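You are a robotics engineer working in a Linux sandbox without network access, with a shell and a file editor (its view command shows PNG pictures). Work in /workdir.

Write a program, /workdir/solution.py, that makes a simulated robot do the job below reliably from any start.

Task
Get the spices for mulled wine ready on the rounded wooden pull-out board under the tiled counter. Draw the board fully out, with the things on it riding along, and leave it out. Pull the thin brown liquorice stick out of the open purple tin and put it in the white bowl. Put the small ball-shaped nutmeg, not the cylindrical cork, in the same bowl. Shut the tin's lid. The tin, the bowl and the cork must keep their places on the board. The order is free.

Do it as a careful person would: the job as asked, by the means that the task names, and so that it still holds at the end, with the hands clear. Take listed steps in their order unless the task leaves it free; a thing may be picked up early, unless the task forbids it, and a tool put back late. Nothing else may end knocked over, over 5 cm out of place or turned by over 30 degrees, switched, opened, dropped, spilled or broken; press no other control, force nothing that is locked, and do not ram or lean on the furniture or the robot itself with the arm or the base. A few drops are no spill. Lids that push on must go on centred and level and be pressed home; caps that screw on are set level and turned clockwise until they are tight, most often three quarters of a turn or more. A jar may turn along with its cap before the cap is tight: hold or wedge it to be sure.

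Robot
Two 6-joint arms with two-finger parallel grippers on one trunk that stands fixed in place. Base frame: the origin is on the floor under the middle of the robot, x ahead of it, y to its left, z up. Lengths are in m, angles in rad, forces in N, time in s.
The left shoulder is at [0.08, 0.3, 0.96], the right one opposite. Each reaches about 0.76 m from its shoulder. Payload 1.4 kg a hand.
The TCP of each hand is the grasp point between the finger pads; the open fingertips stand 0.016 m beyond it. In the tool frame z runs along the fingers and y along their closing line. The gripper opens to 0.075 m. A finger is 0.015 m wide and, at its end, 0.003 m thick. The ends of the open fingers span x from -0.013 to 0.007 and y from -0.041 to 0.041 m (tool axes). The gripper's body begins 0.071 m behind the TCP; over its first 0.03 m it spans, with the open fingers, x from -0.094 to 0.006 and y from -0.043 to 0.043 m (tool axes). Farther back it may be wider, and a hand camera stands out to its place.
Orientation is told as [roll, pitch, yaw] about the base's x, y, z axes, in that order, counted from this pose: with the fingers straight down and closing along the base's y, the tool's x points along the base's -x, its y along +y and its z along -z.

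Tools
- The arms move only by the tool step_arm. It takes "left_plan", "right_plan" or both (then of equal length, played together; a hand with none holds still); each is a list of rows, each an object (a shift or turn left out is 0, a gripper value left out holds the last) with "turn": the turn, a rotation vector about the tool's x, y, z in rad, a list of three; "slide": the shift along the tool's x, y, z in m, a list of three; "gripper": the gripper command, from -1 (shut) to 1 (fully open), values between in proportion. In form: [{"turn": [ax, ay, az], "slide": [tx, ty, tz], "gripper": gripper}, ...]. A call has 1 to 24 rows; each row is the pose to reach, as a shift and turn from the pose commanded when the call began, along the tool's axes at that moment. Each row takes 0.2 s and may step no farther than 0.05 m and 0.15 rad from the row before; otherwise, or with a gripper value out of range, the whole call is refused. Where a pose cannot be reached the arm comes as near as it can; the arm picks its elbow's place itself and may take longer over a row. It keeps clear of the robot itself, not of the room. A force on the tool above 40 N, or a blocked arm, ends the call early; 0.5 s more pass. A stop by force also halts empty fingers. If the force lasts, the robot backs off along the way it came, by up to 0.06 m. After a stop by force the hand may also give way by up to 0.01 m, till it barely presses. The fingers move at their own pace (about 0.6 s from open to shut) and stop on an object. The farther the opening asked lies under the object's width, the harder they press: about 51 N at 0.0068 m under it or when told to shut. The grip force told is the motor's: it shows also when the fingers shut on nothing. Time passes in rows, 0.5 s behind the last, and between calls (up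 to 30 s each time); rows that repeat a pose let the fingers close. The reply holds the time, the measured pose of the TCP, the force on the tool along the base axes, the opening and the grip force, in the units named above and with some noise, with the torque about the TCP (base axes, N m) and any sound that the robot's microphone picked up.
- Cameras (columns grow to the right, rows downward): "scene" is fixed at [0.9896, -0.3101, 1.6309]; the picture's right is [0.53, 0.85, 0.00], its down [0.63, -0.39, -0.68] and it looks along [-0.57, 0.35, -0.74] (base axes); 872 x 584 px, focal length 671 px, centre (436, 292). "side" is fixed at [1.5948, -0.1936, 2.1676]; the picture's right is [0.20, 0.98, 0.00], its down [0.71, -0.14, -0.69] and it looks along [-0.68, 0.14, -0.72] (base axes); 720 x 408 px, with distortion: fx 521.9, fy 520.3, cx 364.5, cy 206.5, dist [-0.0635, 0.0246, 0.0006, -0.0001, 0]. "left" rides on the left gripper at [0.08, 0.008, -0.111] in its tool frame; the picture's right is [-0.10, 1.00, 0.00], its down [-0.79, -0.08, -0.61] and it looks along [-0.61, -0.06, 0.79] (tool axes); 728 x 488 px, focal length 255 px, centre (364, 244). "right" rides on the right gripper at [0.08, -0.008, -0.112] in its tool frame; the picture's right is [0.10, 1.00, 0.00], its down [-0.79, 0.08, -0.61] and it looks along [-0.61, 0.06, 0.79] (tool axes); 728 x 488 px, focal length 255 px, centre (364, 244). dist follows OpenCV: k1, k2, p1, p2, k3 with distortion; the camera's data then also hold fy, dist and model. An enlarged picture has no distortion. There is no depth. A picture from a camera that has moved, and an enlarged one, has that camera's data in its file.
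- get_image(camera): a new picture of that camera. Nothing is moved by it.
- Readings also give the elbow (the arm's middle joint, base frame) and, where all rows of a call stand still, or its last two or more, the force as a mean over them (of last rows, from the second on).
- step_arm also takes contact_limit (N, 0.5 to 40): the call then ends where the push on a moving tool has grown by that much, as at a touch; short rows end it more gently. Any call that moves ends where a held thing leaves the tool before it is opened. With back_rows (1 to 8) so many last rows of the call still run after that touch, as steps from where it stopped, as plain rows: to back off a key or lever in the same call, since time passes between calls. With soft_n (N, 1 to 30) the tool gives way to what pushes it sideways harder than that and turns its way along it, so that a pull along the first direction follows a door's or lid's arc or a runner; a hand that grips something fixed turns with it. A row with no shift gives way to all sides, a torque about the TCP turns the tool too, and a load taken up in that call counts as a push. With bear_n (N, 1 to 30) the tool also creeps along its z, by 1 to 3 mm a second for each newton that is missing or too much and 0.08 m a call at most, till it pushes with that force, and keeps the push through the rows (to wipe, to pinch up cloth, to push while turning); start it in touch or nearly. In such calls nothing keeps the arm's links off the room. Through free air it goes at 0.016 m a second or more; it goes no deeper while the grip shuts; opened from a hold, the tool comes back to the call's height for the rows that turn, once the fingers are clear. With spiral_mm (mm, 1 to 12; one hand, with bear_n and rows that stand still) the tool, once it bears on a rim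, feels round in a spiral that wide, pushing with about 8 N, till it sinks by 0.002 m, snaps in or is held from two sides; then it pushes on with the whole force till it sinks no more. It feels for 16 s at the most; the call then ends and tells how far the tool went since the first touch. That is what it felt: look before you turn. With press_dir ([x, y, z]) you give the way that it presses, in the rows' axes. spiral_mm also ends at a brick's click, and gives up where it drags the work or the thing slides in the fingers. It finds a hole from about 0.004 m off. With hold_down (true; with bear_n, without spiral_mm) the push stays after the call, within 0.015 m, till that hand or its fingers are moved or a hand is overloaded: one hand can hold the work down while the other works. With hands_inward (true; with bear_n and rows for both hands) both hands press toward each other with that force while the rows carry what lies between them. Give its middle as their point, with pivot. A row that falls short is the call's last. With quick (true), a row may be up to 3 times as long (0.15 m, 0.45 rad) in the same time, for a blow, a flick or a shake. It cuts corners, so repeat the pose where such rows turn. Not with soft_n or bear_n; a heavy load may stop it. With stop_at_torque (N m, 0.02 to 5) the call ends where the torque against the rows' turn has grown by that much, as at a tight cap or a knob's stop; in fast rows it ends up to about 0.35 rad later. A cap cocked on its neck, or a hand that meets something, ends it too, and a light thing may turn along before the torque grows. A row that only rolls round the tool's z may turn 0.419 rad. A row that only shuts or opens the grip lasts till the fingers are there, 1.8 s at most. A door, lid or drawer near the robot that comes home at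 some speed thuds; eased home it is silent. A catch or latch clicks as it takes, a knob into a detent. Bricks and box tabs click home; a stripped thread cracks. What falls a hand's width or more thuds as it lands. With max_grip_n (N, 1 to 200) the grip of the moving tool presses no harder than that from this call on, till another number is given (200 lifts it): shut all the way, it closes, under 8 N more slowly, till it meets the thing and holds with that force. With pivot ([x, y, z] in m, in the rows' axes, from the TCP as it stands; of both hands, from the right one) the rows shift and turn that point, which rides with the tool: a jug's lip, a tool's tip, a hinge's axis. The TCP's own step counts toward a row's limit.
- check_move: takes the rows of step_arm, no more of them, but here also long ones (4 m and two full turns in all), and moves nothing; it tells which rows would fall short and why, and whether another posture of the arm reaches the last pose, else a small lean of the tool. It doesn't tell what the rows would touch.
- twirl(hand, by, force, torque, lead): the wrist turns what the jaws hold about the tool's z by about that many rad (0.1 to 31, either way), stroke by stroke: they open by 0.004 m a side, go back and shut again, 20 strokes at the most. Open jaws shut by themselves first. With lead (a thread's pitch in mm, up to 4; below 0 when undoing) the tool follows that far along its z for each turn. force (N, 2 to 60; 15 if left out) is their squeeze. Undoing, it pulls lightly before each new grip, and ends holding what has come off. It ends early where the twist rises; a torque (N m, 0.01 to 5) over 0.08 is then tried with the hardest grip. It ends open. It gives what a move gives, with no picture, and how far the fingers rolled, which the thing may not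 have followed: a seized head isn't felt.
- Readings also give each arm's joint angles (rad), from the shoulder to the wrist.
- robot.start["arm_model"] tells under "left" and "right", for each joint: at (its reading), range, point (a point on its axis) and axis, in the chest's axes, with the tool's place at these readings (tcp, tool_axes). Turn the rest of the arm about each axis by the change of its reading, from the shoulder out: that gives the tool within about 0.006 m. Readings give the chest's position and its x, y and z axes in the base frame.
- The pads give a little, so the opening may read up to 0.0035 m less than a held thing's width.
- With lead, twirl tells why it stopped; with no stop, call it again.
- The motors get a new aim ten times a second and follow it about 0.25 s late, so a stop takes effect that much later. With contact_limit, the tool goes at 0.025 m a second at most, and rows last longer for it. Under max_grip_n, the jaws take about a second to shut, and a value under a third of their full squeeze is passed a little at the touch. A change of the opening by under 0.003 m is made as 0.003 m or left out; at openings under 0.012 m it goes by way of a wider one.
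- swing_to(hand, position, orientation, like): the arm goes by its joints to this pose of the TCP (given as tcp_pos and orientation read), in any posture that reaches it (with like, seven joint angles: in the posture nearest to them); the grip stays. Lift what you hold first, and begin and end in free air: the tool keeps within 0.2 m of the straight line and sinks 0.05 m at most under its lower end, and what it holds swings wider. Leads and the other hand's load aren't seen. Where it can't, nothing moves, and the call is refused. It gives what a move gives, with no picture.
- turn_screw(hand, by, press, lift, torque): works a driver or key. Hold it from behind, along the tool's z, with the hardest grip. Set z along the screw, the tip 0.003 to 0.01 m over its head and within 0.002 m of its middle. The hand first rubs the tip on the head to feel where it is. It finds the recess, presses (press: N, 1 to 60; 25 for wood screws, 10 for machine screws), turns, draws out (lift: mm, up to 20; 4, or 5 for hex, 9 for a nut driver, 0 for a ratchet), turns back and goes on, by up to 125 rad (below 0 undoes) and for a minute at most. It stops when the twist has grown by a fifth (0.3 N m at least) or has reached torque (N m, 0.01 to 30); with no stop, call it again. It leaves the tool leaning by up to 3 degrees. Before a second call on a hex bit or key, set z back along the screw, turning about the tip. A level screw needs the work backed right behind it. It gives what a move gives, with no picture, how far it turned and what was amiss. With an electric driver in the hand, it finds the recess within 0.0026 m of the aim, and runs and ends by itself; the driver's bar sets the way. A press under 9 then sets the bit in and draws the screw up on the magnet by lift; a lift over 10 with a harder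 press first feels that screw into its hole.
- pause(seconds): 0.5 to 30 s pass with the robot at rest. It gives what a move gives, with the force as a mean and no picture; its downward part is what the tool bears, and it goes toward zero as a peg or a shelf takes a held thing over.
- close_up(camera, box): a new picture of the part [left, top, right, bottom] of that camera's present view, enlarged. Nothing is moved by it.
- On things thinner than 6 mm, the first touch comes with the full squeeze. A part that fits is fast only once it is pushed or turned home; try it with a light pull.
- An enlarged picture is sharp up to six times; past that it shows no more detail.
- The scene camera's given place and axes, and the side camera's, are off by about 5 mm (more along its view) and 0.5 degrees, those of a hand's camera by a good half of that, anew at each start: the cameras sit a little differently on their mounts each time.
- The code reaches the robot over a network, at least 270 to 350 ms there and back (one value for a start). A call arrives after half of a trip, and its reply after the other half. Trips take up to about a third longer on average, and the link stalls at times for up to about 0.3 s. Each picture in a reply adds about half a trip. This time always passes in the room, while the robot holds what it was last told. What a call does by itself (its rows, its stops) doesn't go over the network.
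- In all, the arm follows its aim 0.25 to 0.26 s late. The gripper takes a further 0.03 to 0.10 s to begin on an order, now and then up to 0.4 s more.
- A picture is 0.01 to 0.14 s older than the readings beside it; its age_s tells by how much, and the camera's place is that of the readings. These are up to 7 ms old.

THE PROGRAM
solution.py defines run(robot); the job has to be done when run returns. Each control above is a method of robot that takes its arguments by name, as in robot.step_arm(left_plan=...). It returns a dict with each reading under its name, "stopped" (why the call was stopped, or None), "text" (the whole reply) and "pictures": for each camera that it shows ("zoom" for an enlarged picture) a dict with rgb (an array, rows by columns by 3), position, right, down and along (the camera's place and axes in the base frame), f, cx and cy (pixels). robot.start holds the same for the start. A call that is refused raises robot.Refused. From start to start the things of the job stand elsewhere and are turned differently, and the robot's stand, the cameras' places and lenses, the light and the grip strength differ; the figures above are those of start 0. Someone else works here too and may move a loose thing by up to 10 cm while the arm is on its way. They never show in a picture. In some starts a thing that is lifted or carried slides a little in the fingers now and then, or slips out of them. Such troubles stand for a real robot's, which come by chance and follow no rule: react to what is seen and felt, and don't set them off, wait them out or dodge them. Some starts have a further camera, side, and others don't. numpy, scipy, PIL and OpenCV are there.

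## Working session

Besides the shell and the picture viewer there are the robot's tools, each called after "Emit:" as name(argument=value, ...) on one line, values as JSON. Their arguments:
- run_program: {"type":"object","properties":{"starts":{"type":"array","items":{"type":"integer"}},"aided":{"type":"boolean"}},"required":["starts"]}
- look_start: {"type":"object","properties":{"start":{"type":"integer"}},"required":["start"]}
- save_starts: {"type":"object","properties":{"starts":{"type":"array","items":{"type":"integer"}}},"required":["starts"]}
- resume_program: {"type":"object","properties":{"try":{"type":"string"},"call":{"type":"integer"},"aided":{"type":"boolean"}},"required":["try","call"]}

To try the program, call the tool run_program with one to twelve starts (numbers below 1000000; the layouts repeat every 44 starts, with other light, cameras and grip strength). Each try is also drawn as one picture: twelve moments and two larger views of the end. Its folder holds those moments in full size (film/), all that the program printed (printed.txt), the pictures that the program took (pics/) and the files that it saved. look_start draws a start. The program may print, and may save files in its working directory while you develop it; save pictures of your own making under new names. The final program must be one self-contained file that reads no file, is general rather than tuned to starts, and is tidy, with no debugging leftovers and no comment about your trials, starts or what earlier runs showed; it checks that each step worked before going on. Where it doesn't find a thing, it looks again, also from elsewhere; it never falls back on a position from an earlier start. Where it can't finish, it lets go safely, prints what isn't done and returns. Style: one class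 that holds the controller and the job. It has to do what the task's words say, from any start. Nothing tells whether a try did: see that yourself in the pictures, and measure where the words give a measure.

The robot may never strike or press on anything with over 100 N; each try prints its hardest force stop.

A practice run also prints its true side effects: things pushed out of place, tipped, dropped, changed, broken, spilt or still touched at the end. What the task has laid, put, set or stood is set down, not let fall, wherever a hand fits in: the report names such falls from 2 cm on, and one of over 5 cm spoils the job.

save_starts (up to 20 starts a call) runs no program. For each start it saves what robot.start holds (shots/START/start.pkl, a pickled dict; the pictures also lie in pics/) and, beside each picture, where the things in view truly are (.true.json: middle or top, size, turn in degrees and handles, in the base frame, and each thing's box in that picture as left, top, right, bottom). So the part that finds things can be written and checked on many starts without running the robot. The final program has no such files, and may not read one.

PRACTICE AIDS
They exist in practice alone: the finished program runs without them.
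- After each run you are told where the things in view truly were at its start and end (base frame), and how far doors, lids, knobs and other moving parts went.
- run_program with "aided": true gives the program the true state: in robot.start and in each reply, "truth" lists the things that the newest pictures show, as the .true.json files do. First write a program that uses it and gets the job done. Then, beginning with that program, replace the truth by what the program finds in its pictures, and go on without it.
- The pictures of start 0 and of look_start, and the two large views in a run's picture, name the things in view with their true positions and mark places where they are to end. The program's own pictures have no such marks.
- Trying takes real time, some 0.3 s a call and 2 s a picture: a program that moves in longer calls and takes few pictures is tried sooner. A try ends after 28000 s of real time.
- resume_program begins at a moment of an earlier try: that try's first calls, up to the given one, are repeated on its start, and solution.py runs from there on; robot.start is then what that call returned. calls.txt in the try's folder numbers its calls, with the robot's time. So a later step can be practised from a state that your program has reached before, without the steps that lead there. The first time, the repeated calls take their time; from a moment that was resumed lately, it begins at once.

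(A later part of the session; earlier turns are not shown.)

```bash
        return ((drop - 0.4) * (sample(surface, inner) & sample(surface, outer))).mean(1)

    def search(self, view, name, where):
        """The best evidence for a thing on one surface in a view, and its frame."""
        half, radius = CAPSULES[name]
        if where == "board":
            spots = apply(self.frames["board"], grid(np.arange(-0.15, 0.28, 0.004), np.arange(-0.32, 0.32, 0.004), [0]))
            spots = spots[(self.inside_edge(spots) > 0) & (apply(inv(self.frames["counter"]), spots)[:, 0] > 0.02)]
        else:
            reach = TIN_HALF - radius if where == "tin" else (0.03, 0.03)
            spots = apply(self.frames[where], grid(*(np.arange(-r, r, 0.003) for r in reach), [0]))
        shade, surface = view["logs"] @ np.float32(BACKDROPS[where]), self.surface(view, name, where)

        def rate(places, yaws, half):
            frames = pose(places) @ turn(Z, yaws) @ turn(Y, np.pi / 2 * (name == "cork"))
            frames[:, 2, 3] = self.rest_height(name, where, frames)
            return self.evidence(view, shade, surface, frames, half, radius), frames

        spots = spots[np.argsort(-rate(spots, 0.0, 0.0 if name == "stick" else half)[0])[:300]]
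        index, yaws = grid(range(len(spots)), np.arange(20 if name == "stick" else 1) * np.pi / 20).T
        tries = np.c_[spots[index.astype(int)], yaws]
        best = tries[np.argmax(rate(tries[:, :3], yaws, half)[0])]
        for scale in (1, 1, 0.5):
            steps = scale * self.random.normal(size=(400, 4)) * [0.002 + half / 4, 0.002, 0, 0.06]
            tries = best + steps @ turn(Z, best[3]).T
            best = tries[np.argsort(-rate(tries[:, :3], tries[:, 3], half)[0])[:25]].mean(0)
        score, frames = rate(best[None, :3], best[3:], half)
        return score[0], frames[0]

    def spot(self, name, cameras):
        """Looks for a thing with these cameras as they stand, and notes where it lies."""
        expected = self.whereabouts[name]
        for camera in cameras:
            around = np.vstack(self.parts(expected))
            view = self.look(camera, around[apply(inv(self.frames["counter"]), around)[:, 0] > 0])
            if view is None:
                continue
            if "cork" not in self.things:
                score, frame = self.search(view, "cork", "board")
                if score > 0.3:
                    self.things["cork"] = frame
            for where in sorted(BACKDROPS, key=lambda place: place != expected):
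                score, frame = self.search(view, name, where)
                if score > (0.12 if where == expected else 0.25):
                    self.things[name], self.whereabouts[name] = frame, where
                    return True
        return False

    def locate(self, name):
        """Finds a thing: as the cameras stand, then with the arms out of the way, then from close by."""
        if self.working and self.spot(name, [self.working]):
            return
        self.park()
        if self.spot(name, self.fixed_cameras):
            return
        tin = self.frames["tin"]
        likely = self.things[name][:3, 3] if name in self.things else tin[:3, 3] + 0.1 * tin[:3, 0] * (name == "nutmeg")
        for target in (likely, tin[:3, 3], self.frames["bowl"][:3, 3]):
            for hand in HANDS:
                for side in (0.0, 0.6, -0.6):
                    self.peer(hand, target, side)
                    if self.spot(name, [hand]):
                        return
        raise RuntimeError(f"the {name} is nowhere to be seen")

    def survey(self):
        """Finds the tin, the bowl, the counter's edge and the board."""
        for camera in self.fixed_cameras * 2:
            self.frames = {}
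            view = self.picture(camera, np.array(grid((0.2, 0.9), (-0.6, 0.6), [BOARD_TOP])))
            _, _, sizes, centres = cv2.connectedComponentsWithStats(np.uint8((view["hues"][PURPLE] > 0.25) & view["clear"]))
            if len(sizes) < 2:
                continue
            eye = view["frame"][:3, 3]
            ray = view["frame"][:3, :3] @ np.append(centres[1 + sizes[1:, -1].argmax()] - view["centre"], view["f"])
            middle = eye + ray * (BOARD_TOP + 0.06 - eye[2]) / ray[2] - 0.06 * Z
            around = pose(middle) @ turn(Z, np.arange(12) * np.pi / 6)
            if not (self.fit(view, "tin", around @ pose(-0.02 * X), (0.02, 0.02, 0.2))
                    and self.fit(view, "bowl", around @ pose(0.22 * X), (0.06, 0.06, 0.001))):
                continue
            self.fit(view, "tin", [self.frames["tin"]], (0.01, 0.01, 0.1))
            if not self.fit(view, "counter", self.frames["tin"] @ pose(np.outer([-0.08, -0.13], X)), (0.03, 0.001, 0.05), 0.25):
                continue
            middle = (inv(self.frames["counter"]) @ (self.frames["tin"] + self.frames["bowl"]) / 2)[1, 3]
            guesses = self.frames["counter"] @ pose(grid((0.03, 0.1, 0.17), middle + np.array([-0.05, 0.05]), [0]))
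            if self.fit(view, "board", guesses, (0.03, 0.04, 0.001), 0.3):
                self.look("scene")
                return
        raise RuntimeError("the board with the tin and the bowl isn't to be seen")

    # The job

    def pull(self, hand, outward, room):
        """Pulls at the board in short steps. Gives how far it came and whether it met its stop."""
        start, asked, moved = self.tool(hand)[:3, 3], 0.0, 0.0
        while moved < room + 0.04 and asked - moved < 0.045:
            before, asked = moved, asked + 0.012
            slide = self.tool(hand)[:3, :3].T @ outward * 0.012
            self.step(hand, [{"slide": (slide * share).tolist()} for share in (0.5, 1)])
            moved = (self.tool(hand)[:3, 3] - start) @ outward
            if self.opening(hand) < BOARD_THICKNESS / 2:
                return moved, False
            if self.state["stopped"] or (moved > room - 0.025 and moved - before < 0.005):
                break
        return moved, moved > room - 0.025

    def draw_board(self):
        hand, outward = "right", self.frames["board"][:3, 0]
        self.calibrate(hand, 2)
        for _ in range(4):
            board = self.frames["board"]
            room = BOARD_OUT - (inv(self.frames["counter"]) @ board)[0, 3]
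            angle, swing, tilt, side = grid(np.radians(range(-30, 61, 5)), np.radians(range(-30, 31, 10)), (0, 0.1, 0.2), (-1, 1)).T
            rim = np.c_[np.cos(angle), np.sin(angle)]
            normal = unit(np.c_[rim / BOARD_FRONT, 0 * angle])
            inside = np.c_[rim * BOARD_FRONT, 0 * angle - BOARD_THICKNESS / 2] - 0.022 * normal
            heading = np.arctan2(-normal[:, 1], -normal[:, 0]) + swing
            grips = pose(inside) @ pointing(heading, np.pi / 2 - tilt) @ turn(Z, side * np.pi / 2)
            shifts = np.stack([0.07 * normal, 0 * normal, 0 * normal + (room + 0.01) * X, 0.06 * normal + room * X], 1)
            routes = board @ pose(shifts) @ grips[:, None]
            k = self.choose(hand, routes, -0.03 * tilt - 0.005 * np.abs(swing) - 0.002 * np.abs(angle), 0.075, 0.02, False)[1]
            if k is None:
                break
            self.grip(hand, 0.075)
            self.approach(hand, routes[k, 0])
            self.slide(hand, routes[k, 1])
            self.grip(hand, 0.0)
            moved, out = self.pull(hand, outward, room) if self.opening(hand) > BOARD_THICKNESS / 2 else (0.0, False)
            self.slide(hand, pose(-0.008 * outward * out) @ self.tool(hand))
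            self.grip(hand, 0.075)
            self.slide(hand, pose(board[:3, :3] @ shifts[k, 0]) @ self.tool(hand))
            if self.ride(moved * outward) @ outward > room - 0.015 and out:
                return
        raise RuntimeError("the board doesn't come fully out")

    def ride(self, guess):
        """Measures how far the board has carried its things, and moves their models along."""
        tin = self.frames["tin"]
        view = self.picture("scene", np.vstack([part + shift for part in self.parts("tin", "bowl") for shift in (0, guess)]))
        bowl = self.frames.pop("bowl")
        found = self.fit(view, "tin", pose(np.outer([1, 0.7, 0.35, 0], guess)) @ tin, (0.02, 0.008, 0.03))
        shift = (self.frames["tin"] - tin)[:3, 3] if found else guess
        self.frames.update(tin=self.frames["tin"] if found else pose(shift) @ tin, bowl=pose(shift) @ bowl,
                           board=pose(shift) @ self.frames["board"])
        self.things = {name: pose(shift) @ frame for name, frame in self.things.items()}
        self.fit(view, "bowl", [self.frames["bowl"]], (0.01, 0.01, 0.001))
        return shift

    def pick(self, name):
        """Takes a thing up with the hand that does it best. Gives that hand, or None if it came up empty."""
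        plans = []
        for hand in HANDS:
            merit, route = self.plan_grasp(hand, name, self.things[name], self.whereabouts[name])
            if route is not None:
                direct = self.plan_into_bowl(hand, name, self.things[name], route[-1])[0] > 0.004
                plans.append((merit + 0.006 * direct, hand, route))
        if not plans:
            raise RuntimeError(f"no hand can get at the {name}")
        _, hand, route = max(plans, key=lambda plan: plan[0])
        if self.working != hand:
            self.calibrate(hand, 1 if self.error[hand].any() else 2)
        self.grip(hand, OPENINGS[name])
        for _ in range(3):
            planned = self.things[name]
            self.approach(hand, route[0])
            self.spot(name, [hand] + self.fixed_cameras)
            move = inv(planned) @ self.things[name]
            if norm(move[:3, 3] * [0.4 if name == "stick" else 1, 1, 1]) < 0.008 and (name != "stick" or abs(move[1, 0]) < 0.15):
                route = pose((self.things[name] - planned)[:3, 3]) @ route
                break
            route = self.plan_grasp(hand, name, self.things[name], self.whereabouts[name])[1]
            if route is None or self.whereabouts[name] == "bowl":
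                return None
        else:
            return None
        self.settle(hand, route[0])
        self.slide(hand, route[2])
        self.settle(hand, route[2], 0.0015)
        self.slide(hand, route[3], pace=0.006)
        self.grip(hand, 0.0, 25)
        frame = pose(self.things[name][:3, 3], self.things[name][:3, :3])
        if self.opening(hand) < CAPSULES[name][1]:
            self.grip(hand, OPENINGS[name])
            self.slide(hand, route[0])
            return None
        self.held = name, inv(route[3]) @ frame
        del self.things[name]
        self.slide(hand, route[0])
        return hand

    def put_down(self, hand):
        """Sets the held thing down in the bowl or, if that is out of reach, on the board for the other hand."""
        name, grasp = self.held
        tool = self.tool(hand)
        merit, route, frame = self.plan_into_bowl(hand, name, tool @ grasp, tool)
        where = "bowl" if merit > (0.0 if hand == "right" else 0.004) else "board"
        if where == "board":
            _, route, frame = self.plan_relay(hand, name, tool @ grasp, tool)
        if route is None:
            raise RuntimeError(f"no place to set the {name} down")
        self.approach(hand, route[0])
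        self.slide(hand, route[2])
        self.slide(hand, route[3], pace=0.006)
        self.grip(hand, self.opening(hand) + 0.014)
        self.held, self.things[name], self.whereabouts[name] = None, frame, where
        self.slide(hand, route[0])

    def bring(self, name, *goals):
        """Moves a thing till it is seen on one of these surfaces."""
        for _ in range(8):
            self.locate(name)
            if self.whereabouts[name] in goals:
                return
            hand = self.pick(name)
            if hand:
                self.put_down(hand)
        raise RuntimeError(f"the {name} doesn't get there")

    def lid_angle(self):
        """The angle at which the lid's outline shows best."""
        view, lid, scores = self.picture("scene", np.vstack(self.parts("tin", "bowl"))), self.lid, {}
        for self.lid in np.radians([0, 4, 8, 12, *range(20, 121, 10)]):
            points, normals, hues = outline(view, self.parts("tin"), [PURPLE] * 2, self.parts("bowl"))
            drop, seen = contrast(view, project(view, points), normals, hues, 4)
            scores[self.lid] = (np.clip(drop, 0, 0.3) - 0.15)[seen].sum()
        self.lid = lid
        return max(scores, key=scores.get)

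    def shut_lid(self):
        for press in (0.08, 0.14, 0.2):
            angles = np.linspace(self.lid, -press, 9)
            tips = (self.frames["tin"] @ pose(HINGE) @ turn(Y, angles) @ pose([-0.085, 0, LID_THICKNESS + 0.002]))[:, :3, 3]
            behind = self.lid_frame()[:3, 2]
            tips = np.vstack([tips[0] + 0.04 * behind, tips, tips[-1] + 0.06 * Z])
            swing, tilt = grid(np.linspace(-0.6, 0.6, 9), np.radians([48, 55, 62, 69])).T
            axes = pose(axes=self.frames["tin"][:3, :3]) @ pointing(np.pi + swing, tilt) @ pose(-0.016 * Z)
            routes = pose(tips) @ axes[:, None]
            lid, self.lid = self.lid, 0.0
            bonus = -0.005 * np.abs(swing) - 0.01 * np.abs(tilt - 0.96)
            hand, k = max(((hand, *self.choose(hand, routes[:, :-2], bonus - 0.01 * (hand == "left"), 0.0)[:2]) for hand in HANDS),
                          key=lambda choice: choice[1])[::2]
            self.lid = lid
            if k is None:
                break
            if self.working != hand:
                self.calibrate(hand, 1)
            self.grip(hand, 0.0)
            self.approach(hand, routes[k, 0])
            self.slide(hand, *routes[k, 1:-1], pace=0.008)
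            self.slide(hand, routes[k, -1])
            self.lid = 0.0
            self.park()
            self.lid = self.lid_angle()
            if self.lid == 0:
                return
        raise RuntimeError("the lid doesn't shut")

    def run(self):
        for hand in HANDS:
            self.centre_camera(hand)
            self.play(hand, [PARKED], 0.035)
        self.survey()
        self.draw_board()
        self.bring("stick", "board", "bowl")
        self.shut_lid()
        self.bring("nutmeg", "bowl")
        self.bring("stick", "bowl")
        self.park()


def run(robot):
    Job(robot).run()
E
cat > t1.py <<'E'
# survey on the saved starts
from job import *
import job,pickle,sys,time
from core import mont
sys.path.insert(0,'..');import kin
np.set_printoptions(precision=1,suppress=True,linewidth=220)
class Fake:
    def __init__(s,n): s.start=pickle.load(open(f'/workdir/shots/{n}/start.pkl','rb'))
    def get_image(s,camera): return s.start
    def close_up(s,camera,box):
        c=dict(s.start['pictures'][camera]);l,t,r,b=box;k=872/(r-l)
        c.update(rgb=cv2.resize(c['rgb'][t:b,l:r],None,fx=k,fy=k),f=c['f']*k,cx=(c['cx']-l)*k,cy=(c['cy']-t)*k);s.last=c;return dict(pictures=dict(zoom=c))
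class J(Job):
    def align(s,*a):
        r=Job.align(s,*a);s.log.append((r[2],r[3]));return r
    def fit(s,view,name,*a):
        s.log=[];r=Job.fit(s,view,name,*a);s.out.append(name[:4]+' %d/%d'%max(s.log));return r
if __name__=='__main__':
  for n in map(int,sys.argv[1:]):
    j=J(Fake(n));T=kin.truth(n);t0=time.time();j.out=[];j.log=[]
    try:j.survey()
    except RuntimeError as e: print(n,e,j.out);continue
    F=j.frames;sh=F['tin'][:2,3]-T['sweet tin']['centre'][:2];yaw=lambda f:np.degrees(np.arctan2(f[1,0],f[0,0]))+135
    h=np.array(T['pull-out board']['handles'][0]);b=F['board'][:3,3]+.275*F['board'][:3,0]-h-np.r_[sh,0]
    print(n,'tin',sh*1000,'%.1f'%yaw(F['tin']),'bowl',(F['bowl'][:2,3]-T['soup bowl']['centre'][:2]-sh)*1000,'cyaw %.1f'%yaw(F['counter']),'out %.3f'%(inv(F['counter'])@F['board'])[0,3],'board',np.array([b@kin.U,b@kin.V])*1000,*j.out,'%.0fs'%(time.time()-t0))
E
python3 t1.py $(seq 0 31)
```

```text
0 tin [-5.3  8. ] -0.7 bowl [-1.3 -3.5] cyaw -0.2 out 0.040 board [5.7 6.7] tin 75/94 bowl 68/70 tin 87/90 coun 69/84 boar 51/69 tin 160/176 bowl 72/86 1s
1 tin [15.3  6.6] -0.5 bowl [-2.7 -1.1] cyaw 0.7 out 0.035 board [4.  5.7] tin 63/112 bowl 89/89 tin 95/100 coun 81/87 boar 57/72 tin 149/187 bowl 61/61 1s
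2 tin [-12.1   7.1] -0.1 bowl [-1.7 -2.2] cyaw 1.1 out 0.032 board [ 3.  12.3] tin 70/97 bowl 77/77 tin 84/99 coun 91/92 boar 40/75 tin 176/227 bowl 93/94 1s
3 tin [ 5.4 -1.5] -0.4 bowl [1.3 2.2] cyaw 1.8 out 0.033 board [-2.   6.6] tin 69/96 bowl 80/80 tin 85/92 coun 89/111 boar 101/145 tin 133/172 bowl 105/110 1s
4 tin [7.8 0.2] -1.7 bowl [-2.1 -0.4] cyaw -0.0 out 0.025 board [-1.9 -3.3] tin 50/79 bowl 58/62 tin 58/61 coun 69/94 boar 54/101 tin 118/156 bowl 37/60 1s
5 tin [-6.   0.5] 0.3 bowl [-0.1 -1.9] cyaw 1.6 out 0.037 board [4.5 9.8] tin 65/99 bowl 78/78 tin 89/94 coun 63/71 boar 45/77 tin 155/186 bowl 84/85 1s
6 tin [ -2.5 -13.2] 0.7 bowl [-3.1  0.4] cyaw 0.6 out 0.034 board [ 0.3 -0.3] tin 57/86 bowl 65/65 tin 57/73 coun 70/82 boar 90/92 tin 104/190 bowl 59/60 1s
7 tin [-9.  -5.1] 0.8 bowl [ 0.1 -3.1] cyaw 1.6 out 0.033 board [ 2.2 17.6] tin 65/94 bowl 73/74 tin 80/96 coun 90/90 boar 32/63 tin 145/194 bowl 83/85 1s
8 tin [-1.7  8.3] -0.3 bowl [ 0.3 -2.6] cyaw 1.2 out 0.051 board [ 2.1 10.3] tin 66/105 bowl 77/85 tin 87/93 coun 99/101 boar 76/95 tin 158/189 bowl 54/72 1s
9 tin [3.7 7.5] 0.4 bowl [ 2.6 -1.3] cyaw 1.5 out 0.036 board [-0.2 16.3] tin 68/96 bowl 79/79 tin 98/99 coun 92/94 boar 30/68 tin 173/203 bowl 79/82 1s
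10 tin [ 7.4 -0.3] 0.5 bowl [-0.   0.7] cyaw 1.6 out 0.034 board [0.7 4.3] tin 67/108 bowl 63/68 tin 83/84 coun 59/72 boar 80/103 tin 113/120 bowl 118/125 1s
11 tin [-4.9  9.8] 0.7 bowl [ 2.7 -3.2] cyaw 1.3 out 0.034 board [5.  8.5] tin 64/84 bowl 46/65 tin 74/78 coun 63/63 boar 46/67 tin 157/187 bowl 17/62 1s
12 tin [-10.9   1.7] 1.2 bowl [ 3.1 -1.9] cyaw 1.9 out 0.035 board [-0.1 16.4] tin 63/88 bowl 70/70 tin 86/90 coun 92/92 boar 44/73 tin 155/203 bowl 89/94 1s
13 tin [-5.6  3.9] 1.0 bowl [ 2.5 -1.7] cyaw 2.0 out 0.049 board [ 2.1 11.7] tin 68/114 bowl 85/92 tin 94/100 coun 74/78 boar 39/65 tin 147/199 bowl 72/72 1s
14 tin [6.  2.8] -0.2 bowl [-0.3 -1.1] cyaw 1.5 out 0.054 board [1.6 8.5] tin 50/121 bowl 89/89 tin 83/94 coun 89/91 boar 62/81 tin 154/186 bowl 60/60 1s
15 tin [ 3.8 -7.4] -0.0 bowl [-0.1 -1. ] cyaw 2.2 out 0.059 board [ 1.9 11.8] tin 56/115 bowl 92/92 tin 80/91 coun 91/94 boar 36/73 tin 157/180 bowl 57/60 1s
16 tin [1.2 6.8] 0.1 bowl [ 2.7 -2.9] cyaw 1.2 out 0.040 board [6.9 7. ] tin 46/74 bowl 60/60 tin 61/71 coun 87/87 boar 22/63 tin 162/213 bowl 83/86 1s
17 tin [ 12.  -18.4] -1.3 bowl [-2.7  3.2] cyaw 1.9 out 0.042 board [-2.6  5.3] tin 57/87 bowl 57/64 tin 50/74 coun 78/85 boar 40/67 tin 98/173 bowl 43/60 1s
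18 tin [-5.6 16. ] 0.0 bowl [-1.4  4.1] cyaw -1.9 out 0.020 board [ -1.7 -16.7] tin 77/116 bowl 55/65 tin 74/100 coun 28/73 boar 75/93 tin 81/93 bowl 82/105 1s
19 tin [-10.5   4.5] 0.6 bowl [-2.7 -1.9] cyaw 1.0 out 0.036 board [3.2 7.2] tin 53/85 bowl 64/64 tin 74/76 coun 77/81 boar 80/82 tin 161/202 bowl 60/73 1s
20 tin [14.7 -0.6] 1.0 bowl [-3.3 -0.4] cyaw 0.6 out 0.037 board [3.3 7.5] tin 62/88 bowl 71/71 tin 80/85 coun 71/88 boar 87/92 tin 125/165 bowl 74/75 1s
21 tin [-6.1 -1.4] 0.3 bowl [ 0.1 -1.4] cyaw 0.8 out 0.036 board [2.7 7.1] tin 72/102 bowl 82/82 tin 84/93 coun 92/111 boar 82/95 tin 160/201 bowl 73/73 1s
22 tin [8.7 6.5] 2.2 bowl [-1.7  2.2] cyaw 1.4 out 0.041 board [-0.2  5.1] tin 58/74 bowl 40/60 tin 49/60 coun 53/64 boar 47/61 tin 82/116 bowl 110/120 1s
23 tin [-0.4  2.6] 0.3 bowl [-1.4  1.6] cyaw 1.8 out 0.025 board [-11.   13.5] tin 47/115 tin 40/60 bowl 28/60 tin 37/60 coun 60/73 boar 26/60 tin 153/189 bowl 60/60 1s
24 tin [-17.3   7. ] -0.3 bowl [ 1.6 -3.6] cyaw 1.3 out 0.029 board [-0.8 12.6] tin 54/108 bowl 83/86 tin 69/96 coun 80/96 boar 57/70 tin 109/182 bowl 72/85 1s
25 tin [ 9.4 10. ] -0.5 bowl [-3.  -0.6] cyaw 1.1 out 0.033 board [3.2 9.4] tin 49/83 bowl 61/61 tin 72/79 coun 92/92 boar 55/73 tin 150/206 bowl 78/84 1s
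26 tin [-0.7 -3.3] -1.4 bowl [-2.8  1.4] cyaw 1.1 out 0.040 board [2.4 5.3] tin 56/70 bowl 47/60 tin 42/60 coun 78/96 boar 44/62 tin 100/130 bowl 114/120 1s
27 tin [-0.9  1.4] 0.3 bowl [-0.4  2. ] cyaw 2.0 out 0.049 board [-0.2  9. ] tin 46/104 bowl 86/86 tin 78/89 coun 114/116 boar 85/95 tin 146/180 bowl 63/66 1s
28 tin [2.8 5.4] 0.1 bowl [ 0.9 -0.8] cyaw 1.8 out 0.031 board [-3.5  7.5] tin 59/109 bowl 87/89 tin 82/86 coun 58/71 boar 45/65 tin 153/189 bowl 64/64 1s
29 tin [ 4.3 -6.3] 0.4 bowl [-2.1  1.3] cyaw 0.9 out 0.034 board [-1.4  1.9] tin 42/85 bowl 65/65 tin 66/73 coun 72/85 boar 95/99 tin 126/186 bowl 63/63 1s
30 tin [10.2  6.2] 0.4 bowl [ 0.  -0.6] cyaw 1.5 out 0.027 board [-2.5 23.2] tin 69/100 bowl 78/84 tin 87/104 coun 98/98 boar 26/65 tin 186/227 bowl 83/85 1s
31 tin [ 4.  -3.5] -0.2 bowl [-2.5  0.5] cyaw 0.4 out 0.032 board [ 0.8 -0.3] tin 64/116 bowl 96/99 tin 78/93 coun 92/116 boar 55/80 tin 145/178 bowl 51/60 1s
```

```bash
cd /workdir; ls; ls dev dev/n runs; wc dev/n/job.py; sed -n 1,420p dev/n/job.py
```

```text
dev
pics
runs
shots
solution.py
start0
dev:
__pycache__
a.png
b.png
base.py
fit.py
g1.py
g2.py
k1.py
k2.py
k3.py
k3b.py
kin.py
m0.png
m1.png
mont.py
n
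p1.py
p2.py
tab.py
tab2.py
v.py

dev/n:
core.py
dims.py
e.py
fg.py
fg2.py
fg3.py
hq.pkl
hq.py
hq.txt
hq2.py
job.py
sh.py
sh2.py
t1.py

runs:
002_start1
004_start0
005_start0
005_start22
005_start4
006_start0
006_start31
007_start10
007_start15
007_start2
007_start24
007_start4
007_start9
  921  5901 50057 dev/n/job.py
"""Gets the spices for mulled wine ready on the pull-out board.

The scene camera places models of the counter, the board, the tin and the bowl. Each hand's camera is matched
to the same models, which tells how the arm's joints differ from their readings. All grips and paths are then
chosen by reach and by clearance from these models. Poses are 4 x 4 matrices; lengths are in m, angles in rad.
"""
import cv2
import numpy as np
from numpy.linalg import inv, norm
from scipy.ndimage import map_coordinates
from scipy.spatial.transform import Rotation

X, Y, Z = np.eye(3)
HANDS = ("right", "left")
JOINTS = [0, 1, 3, 4, 5, 6]
PARKED = np.array([-0.55, -0.1, 1.9, 1.1, 1.57, 0.0])
JOINT_DOUBT = np.r_[np.radians([1.2, 1.5, 1.5, 3, 2, 2]), 0.008, 0.008, 0.004]
JOINT_PLAY = np.r_[np.radians([0.15, 0.15, 0.15, 0.4, 0.4, 0.5]), 0, 0, 0]

# Sections through the hand, in tool axes: z, least x, greatest x, and the thickness or the half width.
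FINGER = [(0.016, -0.003, 0.004, 0.004), (-0.015, -0.025, 0.006, 0.0086), (-0.052, -0.049, 0.006, 0.024),
          (-0.071, -0.092, 0.006, 0.024)]
HAND_BLOCKS = [[(-0.071, -0.094, 0.008, 0.046), (-0.105, -0.094, 0.008, 0.046)],
               [(-0.105, -0.074, -0.014, 0.03), (-0.19, -0.074, -0.014, 0.03)],
               [(-0.106, -0.014, 0.065, 0.01), (-0.126, -0.014, 0.065, 0.01)],
               [(-0.1, 0.065, 0.1, 0.022), (-0.135, 0.065, 0.1, 0.022)]]
LINK_RADIUS = 0.05

# The furniture and the vessels. Their frames lie in the board's top, with x toward the board's front.
BOARD_TOP, BOARD_THICKNESS, BOARD_FRONT = 0.8, 0.028, np.array([0.277, 0.315])
BOARD_OUT = 0.175
COUNTER_HEIGHTS = (0.05, 0.1)
TIN_HALF, TIN_HEIGHT, TIN_FLOOR = np.array([0.055, 0.07]), 0.064, 0.004
HINGE, LID_THICKNESS, LID_OPEN = np.array([0.056, 0, 0.066]), 0.006, np.radians(110)
BOWL_PROFILE = [(0.035, 0), (0.048, 0.012), (0.064, 0.03), (0.071, 0.046), (0.075, 0.061)]
BOWL_RADIUS, BOWL_HEIGHT, BOWL_DEPTH = 0.073, 0.061, 0.057

# The loose things as capsules along their frame's x: half length and radius; then the opening that takes them.
CAPSULES = {"stick": (0.0375, 0.005), "nutmeg": (0.001, 0.0105), "cork": (0.011, 0.0115)}
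OPENINGS = {"stick": 0.026, "nutmeg": 0.046}

PURPLE, GREY, WOOD, WHITE = range(4)
HUES = {"tin": PURPLE, "bowl": WHITE, "board": WOOD, "counter": WHITE}
# By how much a surface outshines a brown thing on it, as weights of log red, green and blue.
BACKDROPS = {"tin": (1.5, -3.5, 2.5), "bowl": (0.0, 0.0, 1.2), "board": (0.5, 3.0, -3.0)}


def pose(place=(0, 0, 0), axes=np.eye(3)):
    place = np.asarray(place, float)
    frame = np.zeros(np.broadcast_shapes(place.shape[:-1], axes.shape[:-2]) + (4, 4))
    frame[..., :3, :3], frame[..., :3, 3], frame[..., 3, 3] = axes, place, 1
    return frame


def turn(axis, angle):
    vector = np.asarray(angle, float)[..., None] * axis
    return pose(axes=Rotation.from_rotvec(vector.reshape(-1, 3)).as_matrix().reshape(vector.shape + (3,)))


def turn_vector(frame):
    return Rotation.from_matrix(frame[..., :3, :3].reshape(-1, 3, 3)).as_rotvec().reshape(frame.shape[:-2] + (3,))


def pointing(heading, tilt, lean=0.0):
    """Tool axes with the fingers tilted from straight down toward a heading, the camera behind them."""
    return turn(Z, heading) @ turn(Y, np.pi - np.asarray(tilt)) @ turn(X, lean)


def apply(frame, points):
    return points @ frame[..., :3, :3].swapaxes(-1, -2) + frame[..., None, :3, 3]


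def unit(vector):
    return vector / (norm(vector, axis=-1, keepdims=True) + 1e-12)


def grid(*values):
    """All combinations of the values, one to a row."""
    return np.stack(np.meshgrid(*values, indexing="ij"), -1).reshape(-1, len(values)).astype(float)


def lathe(profile, count=36):
    """Points on the rings (radius, height) of a round thing."""
    angle = np.linspace(0, 2 * np.pi, count, endpoint=False)
    return np.vstack([np.c_[r * np.cos(angle), r * np.sin(angle), np.full(count, z)] for r, z in profile])


def rounded_box(half, heights, radius=0.0065):
    corners = grid((-1, 1), (-1, 1), heights) * np.append(half - radius, 1)
    return (corners[:, None] + lathe([(radius, 0)], 8)).reshape(-1, 3)


def box_distance(points, centre, half):
    beyond = np.abs(points - centre) - half
    return norm(np.maximum(beyond, 0), axis=-1) + np.minimum(beyond.max(-1), 0)


def skin(corners, spacing):
    """Points all over a block that is given by its 2 x 2 x 2 corners."""
    for axis in range(3):
        length = norm(np.diff(corners, axis=axis), axis=-1).max()
        share = np.linspace(0, 1, int(length / spacing[axis]) + 2)
        corners = np.moveaxis(np.tensordot(np.c_[1 - share, share], corners, (1, axis)), 0, axis)
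    outer = np.ones(corners.shape[:3], bool)
    outer[1:-1, 1:-1, 1:-1] = False
    return corners[outer]


def finger_blocks(opening):
    return [np.array([(x, side * (opening / 2 + y), z) for z, x0, x1, thick in FINGER[k:k + 2]
                      for x in (x0, x1) for y in (0, thick)]) for k in range(3) for side in (1, -1)]


def hand_blocks():
    return [np.array([(x, y, z) for z, x0, x1, half in block for x in (x0, x1) for y in (-half, half)])
            for block in HAND_BLOCKS]


def make_view(picture):
    """A picture as its camera, its log colours and a map for each hue."""
    logs = np.log(cv2.GaussianBlur(picture["rgb"].astype(np.float32), (0, 0), 0.8) + 12)
    red, green, blue = np.moveaxis(logs, -1, 0)
    purple = np.clip(np.minimum(red + blue - 2 * green, 2 * (red - green) + 0.1), -0.1, 0.6)
    axes = np.stack([picture[key] for key in ("right", "down", "along")], 1)
    return {"frame": pose(picture["position"], axes), "f": picture["f"], "logs": logs,
            "centre": np.array([picture["cx"], picture["cy"]]) - 0.5, "clear": np.ones(red.shape, bool),
            "hues": np.stack([purple, np.minimum(blue - red, 0), np.maximum(green - blue, 0), blue / 2])}


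def project(view, points):
    local = (points - view["frame"][:3, 3]) @ view["frame"][:3, :3]
    return local[..., :2] / np.maximum(local[..., 2:], 0.005) * view["f"] + view["centre"]


def sample(image, pixels, layer=None):
    where = [pixels[..., 1], pixels[..., 0]]
    if layer is not None:
        where.insert(0, np.broadcast_to(layer, pixels.shape[:-1]))
    return map_coordinates(image, where, order=0 if image.dtype == bool else 1)


def cover(view, parts, grow=0):
    """The pixels that these convex parts cover."""
    mask = np.zeros(view["clear"].shape, np.uint8)
    for part in parts:
        part = part[(part - view["frame"][:3, 3]) @ view["frame"][:3, 2] > 0.005]
        if len(part) > 2:
            cv2.fillConvexPoly(mask, cv2.convexHull(np.round(project(view, part)).astype(np.int32)), 1)
    return cv2.dilate(mask, np.ones((2 * grow + 1,) * 2, np.uint8)) > 0


def outline(view, parts, hues, others=()):
    """Points on the outline of convex parts, their outward normals in the picture, and their hues."""
    found = []
    for k, (part, hue) in enumerate(zip(parts, hues)):
        pixels = project(view, part)
        ring = cv2.convexHull(pixels.astype(np.float32), returnPoints=False)[:, 0]
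        ring = np.append(ring, ring[0])
        sides = np.diff(pixels[ring], axis=0)
        run = np.append(0, np.cumsum(norm(sides, axis=1)))
        marks = np.arange(0, run[-1], 5)
        points = np.stack([np.interp(marks, run, values) for values in part[ring].T], 1)
        normals = unit(sides[np.searchsorted(run, marks, "right") - 1, ::-1] * [1, -1])
        at = project(view, points)
        keep = ~sample(cover(view, [*parts[:k], *parts[k + 1:], *others], 2), at)
        keep &= (np.abs(at - view["centre"]) < np.array(view["clear"].shape[::-1]) / 2 + 60).all(1)
        found.append((points[keep], normals[keep], np.full(keep.sum(), hue)))
    return [np.concatenate(column) for column in zip(*found)]


def contrast(view, pixels, normals, hues, reach):
    """By how much the hue drops across these edge points, and which of them are in sight."""
    inner, outer = pixels - reach * normals, pixels + reach * normals
    seen = sample(view["clear"], inner) & sample(view["clear"], outer)
    return (sample(view["hues"], inner, hues) - sample(view["hues"], outer, hues)) * seen, seen


class Job:
    """The controller of both arms, and the job."""

    def __init__(self, robot):
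        self.robot, self.state = robot, robot.start
        self.random = np.random.default_rng(0)
        self.chest = pose(self.state["chest position"], np.transpose(self.state["chest axes"]))
        self.fixed_cameras = [name for name in ("scene", "side") if name in robot.start["pictures"]]
        self.camera_shift = {name: np.zeros(3) for name in robot.start["pictures"]}
        self.error = {hand: np.zeros(9) for hand in HANDS}
        self.doubt = {hand: np.diag(JOINT_DOUBT ** 2) for hand in HANDS}
        self.frames = {}
        self.things = {}
        self.whereabouts = {"stick": "tin", "nutmeg": "board"}
        self.lid = LID_OPEN
        self.held = None
        self.working = None

    # Kinematics

    def joints(self, hand):
        return np.array(self.state[hand + "_joint angles"])[JOINTS]

    def opening(self, hand):
        return self.state[hand + "_gripper_width"]

    def chain(self, hand, joints, corrected=True):
        """The tool's pose, and a point on each joint's axis with that axis."""
        model, error = self.robot.start["arm_model"][hand], self.error[hand] * corrected
        frame = np.broadcast_to(pose(error[6:]) @ self.chest, joints.shape[:-1] + (4, 4))
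        points, axes = [], []
        for k, index in enumerate(JOINTS):
            point, axis = np.array(model["point"][index]), unit(np.array(model["axis"][index]))
            points.append(frame[..., :3, :3] @ point + frame[..., :3, 3])
            axes.append(frame[..., :3, :3] @ axis)
            frame = frame @ pose(point) @ turn(axis, joints[..., k] + error[k] - model["at"][index]) @ pose(-point)
        return frame @ pose(model["tcp"], np.transpose(model["tool_axes"])), np.stack(points, -2), np.stack(axes, -2)

    def tool(self, hand):
        return self.chain(hand, self.joints(hand))[0]

    def base(self, hand):
        return self.chain(hand, PARKED)[1][0]

    def limits(self, hand):
        low, high = np.array(self.robot.start["arm_model"][hand]["range"])[JOINTS].T
        low[2] = 0.55
        return low, high

    def solve(self, hand, tools, guess):
        """Joint angles for tool poses, and how far these stay from the limits (below 0: out of reach)."""
        low, high = self.limits(hand)
        joints = np.broadcast_to(guess, tools.shape[:-2] + (6,))
        for _ in range(16):
            tool, points, axes = self.chain(hand, joints)
            miss = np.concatenate([(tools - tool)[..., :3, 3], 0.2 * turn_vector(tools @ tool.swapaxes(-1, -2))], -1)
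            if np.abs(miss).max() < 1e-4:
                break
            slopes = np.concatenate([np.cross(axes, tool[..., None, :3, 3] - points), 0.2 * axes], -1)
            step = np.linalg.solve(slopes @ slopes.swapaxes(-1, -2) + 1e-4 * np.eye(6), slopes @ miss[..., None])[..., 0]
            joints = np.clip(joints + step / np.maximum(2 * np.abs(step).max(-1, keepdims=True), 1), low, high)
        slack = np.minimum(joints - low, high - joints).min(-1) - 0.04
        return joints, np.where(norm(miss, axis=-1) < 1e-3, slack, -1)

    # The models of the room and of the arms

    def lid_frame(self):
        return self.frames["tin"] @ pose(HINGE) @ turn(Y, self.lid) @ pose(-TIN_HALF[0] * X)

    def parts(self, *names):
        """The convex parts of those named things that have been found."""
        board = lathe([(1, 0), (1, -BOARD_THICKNESS)], 72) * np.append(BOARD_FRONT, 1)
        shapes = {"tin": rounded_box(TIN_HALF, (0, TIN_HEIGHT)), "bowl": lathe(BOWL_PROFILE),
                  "board": np.vstack([board[board[:, 0] >= 0], board[board[:, 0] >= 0] * [0, 1, 1] - 0.15 * X]),
                  "counter": grid((-0.3, 0), np.linspace(-0.5, 0.5, 11), COUNTER_HEIGHTS)}
        parts = [apply(self.frames[name], shapes[name]) for name in names if name in self.frames]
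        if "tin" in names and "tin" in self.frames:
            parts.append(apply(self.lid_frame(), rounded_box(TIN_HALF + [0.001, 0], (0, LID_THICKNESS))))
        return parts

    def arm_parts(self, hand):
        tool, points, _ = self.chain(hand, self.joints(hand))
        ball = lathe([(0.6, -0.8), (1, 0), (0.6, 0.8)], 8) * LINK_RADIUS
        links = [np.vstack([a + ball, b + ball]) for a, b in zip(points[1:-1], points[2:])]
        return [apply(tool, block) for block in finger_blocks(self.opening(hand)) + hand_blocks()], links

    def inside_edge(self, points):
        """How far points lie within the board's edge, seen from above."""
        local = apply(inv(self.frames["board"]), points)[..., :2]
        return (1 - norm(np.maximum(local, [0, -np.inf]) / BOARD_FRONT, axis=-1)) * BOARD_FRONT.mean()

    def thing_distance(self, name, points):
        half, radius = CAPSULES[name]
        return box_distance(apply(inv(self.things[name]), points), 0, half * X) - radius

    def distance(self, points):
        """How far points are from the nearest obstacle."""
        tin, bowl, counter = (apply(inv(self.frames[name]), points) for name in ("tin", "bowl", "counter"))
        across, above = norm(bowl[..., :2], axis=-1), bowl[..., 2] - BOWL_HEIGHT
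        gaps = [np.maximum(box_distance(tin, 0, [*TIN_HALF, TIN_HEIGHT]),
                           -box_distance(tin, (TIN_FLOOR + 1) * Z, [*TIN_HALF - 0.002, 1])),
                box_distance(apply(inv(self.lid_frame()), points), LID_THICKNESS / 2 * Z, [*TIN_HALF, LID_THICKNESS / 2]),
                np.where(above > 0, np.hypot(across - BOWL_RADIUS, above),
                         np.abs(np.hypot(across / BOWL_RADIUS, above / BOWL_DEPTH) - 1) * 0.065) - 0.003,
                np.maximum(-self.inside_edge(points), np.abs(tin[..., 2] + BOARD_THICKNESS / 2) - BOARD_THICKNESS / 2),
                box_distance(counter, [-1, 0, -1], [1, 2, 1 + COUNTER_HEIGHTS[1]]),
                box_distance(points - self.chest[:3, 3], [0, 0, -0.5], [0.14, 0.44, 0.425])]
        return np.min(gaps + [self.thing_distance(name, points) for name in self.things], axis=0)

    def clearance(self, hand, joints, opening, touching=False, thin=1):
        """How far the arm stays from all obstacles. When touching, the fingertips and their load don't count."""
        points = np.vstack([skin(block.reshape(2, 2, 2, 3), (0.005, 0.02, 0.03)) for block in finger_blocks(opening)]
                           + [skin(block.reshape(2, 2, 2, 3), (0.02, 0.02, 0.02)) for block in hand_blocks()])
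        points = points[points[:, 2] < -0.012] if touching else points
        tool, pivots, _ = self.chain(hand, joints)
        forearm = np.array([[0.5, 0.5, 0], [0.25, 0.75, 0], [0, 1, 0], [0, 0, 1]]) @ pivots[..., 2:5, :]
        gaps = [self.distance(apply(tool, points[::thin])), self.distance(forearm) - LINK_RADIUS]
        if self.held and not touching:
            name, grasp = self.held
            gaps.append(self.distance(apply(tool @ grasp, self.spine(name))) - CAPSULES[name][1])
        return np.concatenate(gaps, -1).min(-1)

    @staticmethod
    def spine(name):
        return np.outer(np.linspace(-1, 1, 9), CAPSULES[name][0] * X)

    def rest_height(self, name, where, frames):
        """The height of a thing's middle when it lies there."""
        half, radius = CAPSULES[name]
        if where == "bowl":
            ends = apply(inv(self.frames["bowl"]) @ frames, self.spine(name))
            across = np.minimum(norm(ends[..., :2], axis=-1).max(-1) / (BOWL_RADIUS - 0.003 - radius), 1)
            return BOARD_TOP + BOWL_HEIGHT - (BOWL_DEPTH - 0.003 - radius) * np.sqrt(1 - across ** 2)
        if where == "tin":
            return BOARD_TOP + radius + (TIN_FLOOR if self.lid > 0.5 else HINGE[2] + LID_THICKNESS)
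        return BOARD_TOP + radius + half * (name == "cork")

    # Planning

    def choose(self, hand, routes, bonus, opening, enough=0.015, touching=True):
        """The best of these routes (rows of tool poses): its merit, its index and its joint angles."""
        best, order = (-np.inf, None, None), np.argsort(-bonus, kind="stable")
        for start in range(0, len(order), 150):
            some = order[start:start + 150]
            if best[0] > bonus[some[0]] + enough:
                break
            joints, slack = self.solve(hand, routes[some, 0], np.array([0.3, 0.6, 1.6, 0.3, 1.4, 0]))
            some, joints = some[slack > 0], joints[slack > 0]
            if len(some):
                joints, slack = self.solve(hand, routes[some], joints[:, None])
                reached = slack.min(1) > 0
                some, joints, slack = some[reached], joints[reached], slack.min(1)[reached]
            if len(some):
                gap = self.clearance(hand, joints, opening, touching).min(1)
                merit = bonus[some] + np.minimum(gap, enough) - 0.015 * np.maximum(0.15 - slack, 0)
                merit[gap < -0.004] = -np.inf
                k = np.argmax(merit)
                best = max(best, (merit[k], some[k], joints[k]), key=lambda choice: choice[0])
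        return best

    @staticmethod
    def from_above(tools, lift):
        return pose(np.outer([lift, lift * 0.6, lift * 0.3, 0], Z)) @ tools[:, None]

    def plan_grasp(self, hand, name, frame, where):
        """The merit of the best way down to a thing, and that route."""
        if name == "stick":
            headings, leans, along = np.add.outer([0, np.pi], [-0.25, 0, 0.25]).ravel(), range(-3, 4), range(-2, 3)
        else:
            headings, leans, along = np.arange(24) * np.pi / 12, range(-1, 2), [0]
        heading, tilt, lean, along = (grid(headings, range(9), leans, along) * [1, 0.125, 0.14, 0.01]).T
        tools = frame @ pose(np.outer(along, X)) @ pointing(heading, tilt, lean) @ pose([0.002, 0, -0.008])
        tips = apply(tools, np.vstack(finger_blocks(OPENINGS[name])[:2]))[..., 2].min(1)
        floor = frame[2, 3] - CAPSULES[name][1]
        tools[:, 2, 3] += floor - 0.001 - tips if name == "stick" else np.maximum(floor + 0.002 - tips, 0)
        bonus = -0.008 * np.abs(tilt - 0.35) - 0.016 * np.abs(lean) - 0.1 * np.abs(along)
        bonus -= 0.012 * np.abs(np.sin(heading)) * (name == "stick")
        routes = self.from_above(tools, 0.08 if where == "tin" else 0.06)
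        merit, k, _ = self.choose(hand, routes, bonus, OPENINGS[name])
        return merit, None if k is None else routes[k]

    def set_downs(self, name, frame, tool, where, spots):
        """Ways to set a thing down at these spots: its frames there, the tool's routes, and how plain each is."""
        pitches = (-0.2, 0, 0.2) if name == "stick" else np.linspace(-0.6, 0.6, 7)
        index, yaw, pitch = grid(range(len(spots)), np.linspace(-np.pi, np.pi, 24, endpoint=False), pitches).T
        level = pose(spots[index.astype(int)]) @ turn(Z, yaw)
        frames = level @ pose(axes=frame[:3, :3])
        frames[:, 2, 3] = self.rest_height(name, where, frames)
        level[:, 2, 3] = frames[:, 2, 3] + 0.004 + CAPSULES[name][0] * np.abs(pitch)
        tools = level @ turn(tool[:3, 1], pitch) @ pose(-frame[:3, 3]) @ tool
        bonus = -0.001 * np.abs(yaw) - (0.025 if name == "stick" else 0.003) * np.abs(pitch)
        return frames, self.from_above(tools, 0.06), bonus

    def plan_into_bowl(self, hand, name, frame, tool):
        centre = self.frames["bowl"][:3, 3]
        spots = centre + np.vstack([0 * X, lathe([(0.018, 0)], 8)])
        frames, routes, bonus = self.set_downs(name, frame, tool, "bowl", spots)
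        bonus -= 0.1 * norm((frames[:, :3, 3] - centre)[:, :2], axis=1)
        for other in set(self.things) - {name}:
            gap = self.thing_distance(other, apply(frames, self.spine(name))).min(1) - CAPSULES[name][1]
            bonus += np.minimum(gap - 0.006, 0)
        merit, k, _ = self.choose(hand, routes, bonus, 2 * CAPSULES[name][1] + 0.012)
        return (merit, None, None) if k is None else (merit, routes[k], frames[k])

    def plan_relay(self, hand, name, frame, tool):
        """A free spot on the board where this hand can set a thing down for the other one."""
        spots = apply(self.frames["board"], grid(np.arange(-0.12, 0.26, 0.02), np.arange(-0.28, 0.28, 0.02), [0.025]))
        other = HANDS[hand == "right"]
        reach = np.maximum(*(norm((spots - self.base(arm))[:, :2], axis=1) for arm in HANDS))
        spots = spots[(self.distance(spots) > 0.024) & (self.inside_edge(spots) > 0.035) & (reach < 0.68)]
        spots = spots[box_distance(apply(inv(self.frames["tin"]), spots), 0, [*TIN_HALF, 1]) > 0]
        spots = spots[norm(spots - self.frames["bowl"][:3, 3], axis=1) > BOWL_RADIUS + 0.02]
        frames, routes, bonus = self.set_downs(name, frame, tool, "board", spots)
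        spines = apply(frames, self.spine(name))
        bonus += 0.3 * np.minimum(self.inside_edge(spines).min(1) - 0.05, 0)
        bonus += np.minimum(self.distance(spines + 0.015 * Z).min(1) - 0.02, 0)
        bonus -= 0.06 * np.maximum(norm((frames[:, :3, 3] - self.base(other))[:, :2], axis=1) - 0.5, 0)
        best = (-np.inf, None, None)
        for _ in range(12):
            merit, k, _ = self.choose(hand, routes, bonus, OPENINGS[name], 0.02)
            if k is None or merit < best[0]:
                break
            lid, self.lid = self.lid, 0.0
            merit += min(self.plan_grasp(other, name, frames[k], "board")[0] - 0.01, 0)
            self.lid = lid
            best = max(best, (merit, routes[k], frames[k]), key=lambda choice: choice[0])
            far = norm(apply(frames, self.spine(name)) - spines[k], axis=-1).max(1) > 0.04
            frames, routes, bonus, spines = frames[far], routes[far], bonus[far], spines[far]
        return best

    # Motion

    def play(self, hand, path, pace):
        """Moves the arm along a path of joint angles, by at most pace in a row."""
        def resample(joints, run, count):
            return np.stack([np.interp(np.linspace(0, run[-1], count + 1), run, angles) for angles in joints.T], 1)

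        path = np.vstack([self.joints(hand), path])
        path = resample(path, np.arange(len(path)), 8 * len(path) + 24)
        tools = self.chain(hand, path, False)[0]
        steps = inv(tools[:-1]) @ tools[1:]
        run = np.append(0, np.cumsum(np.maximum(norm(steps[:, :3, 3], axis=1) / pace, norm(turn_vector(steps), axis=1) / 0.12)))
        tools = self.chain(hand, resample(path, run, int(run[-1]) + 1), False)[0]
```

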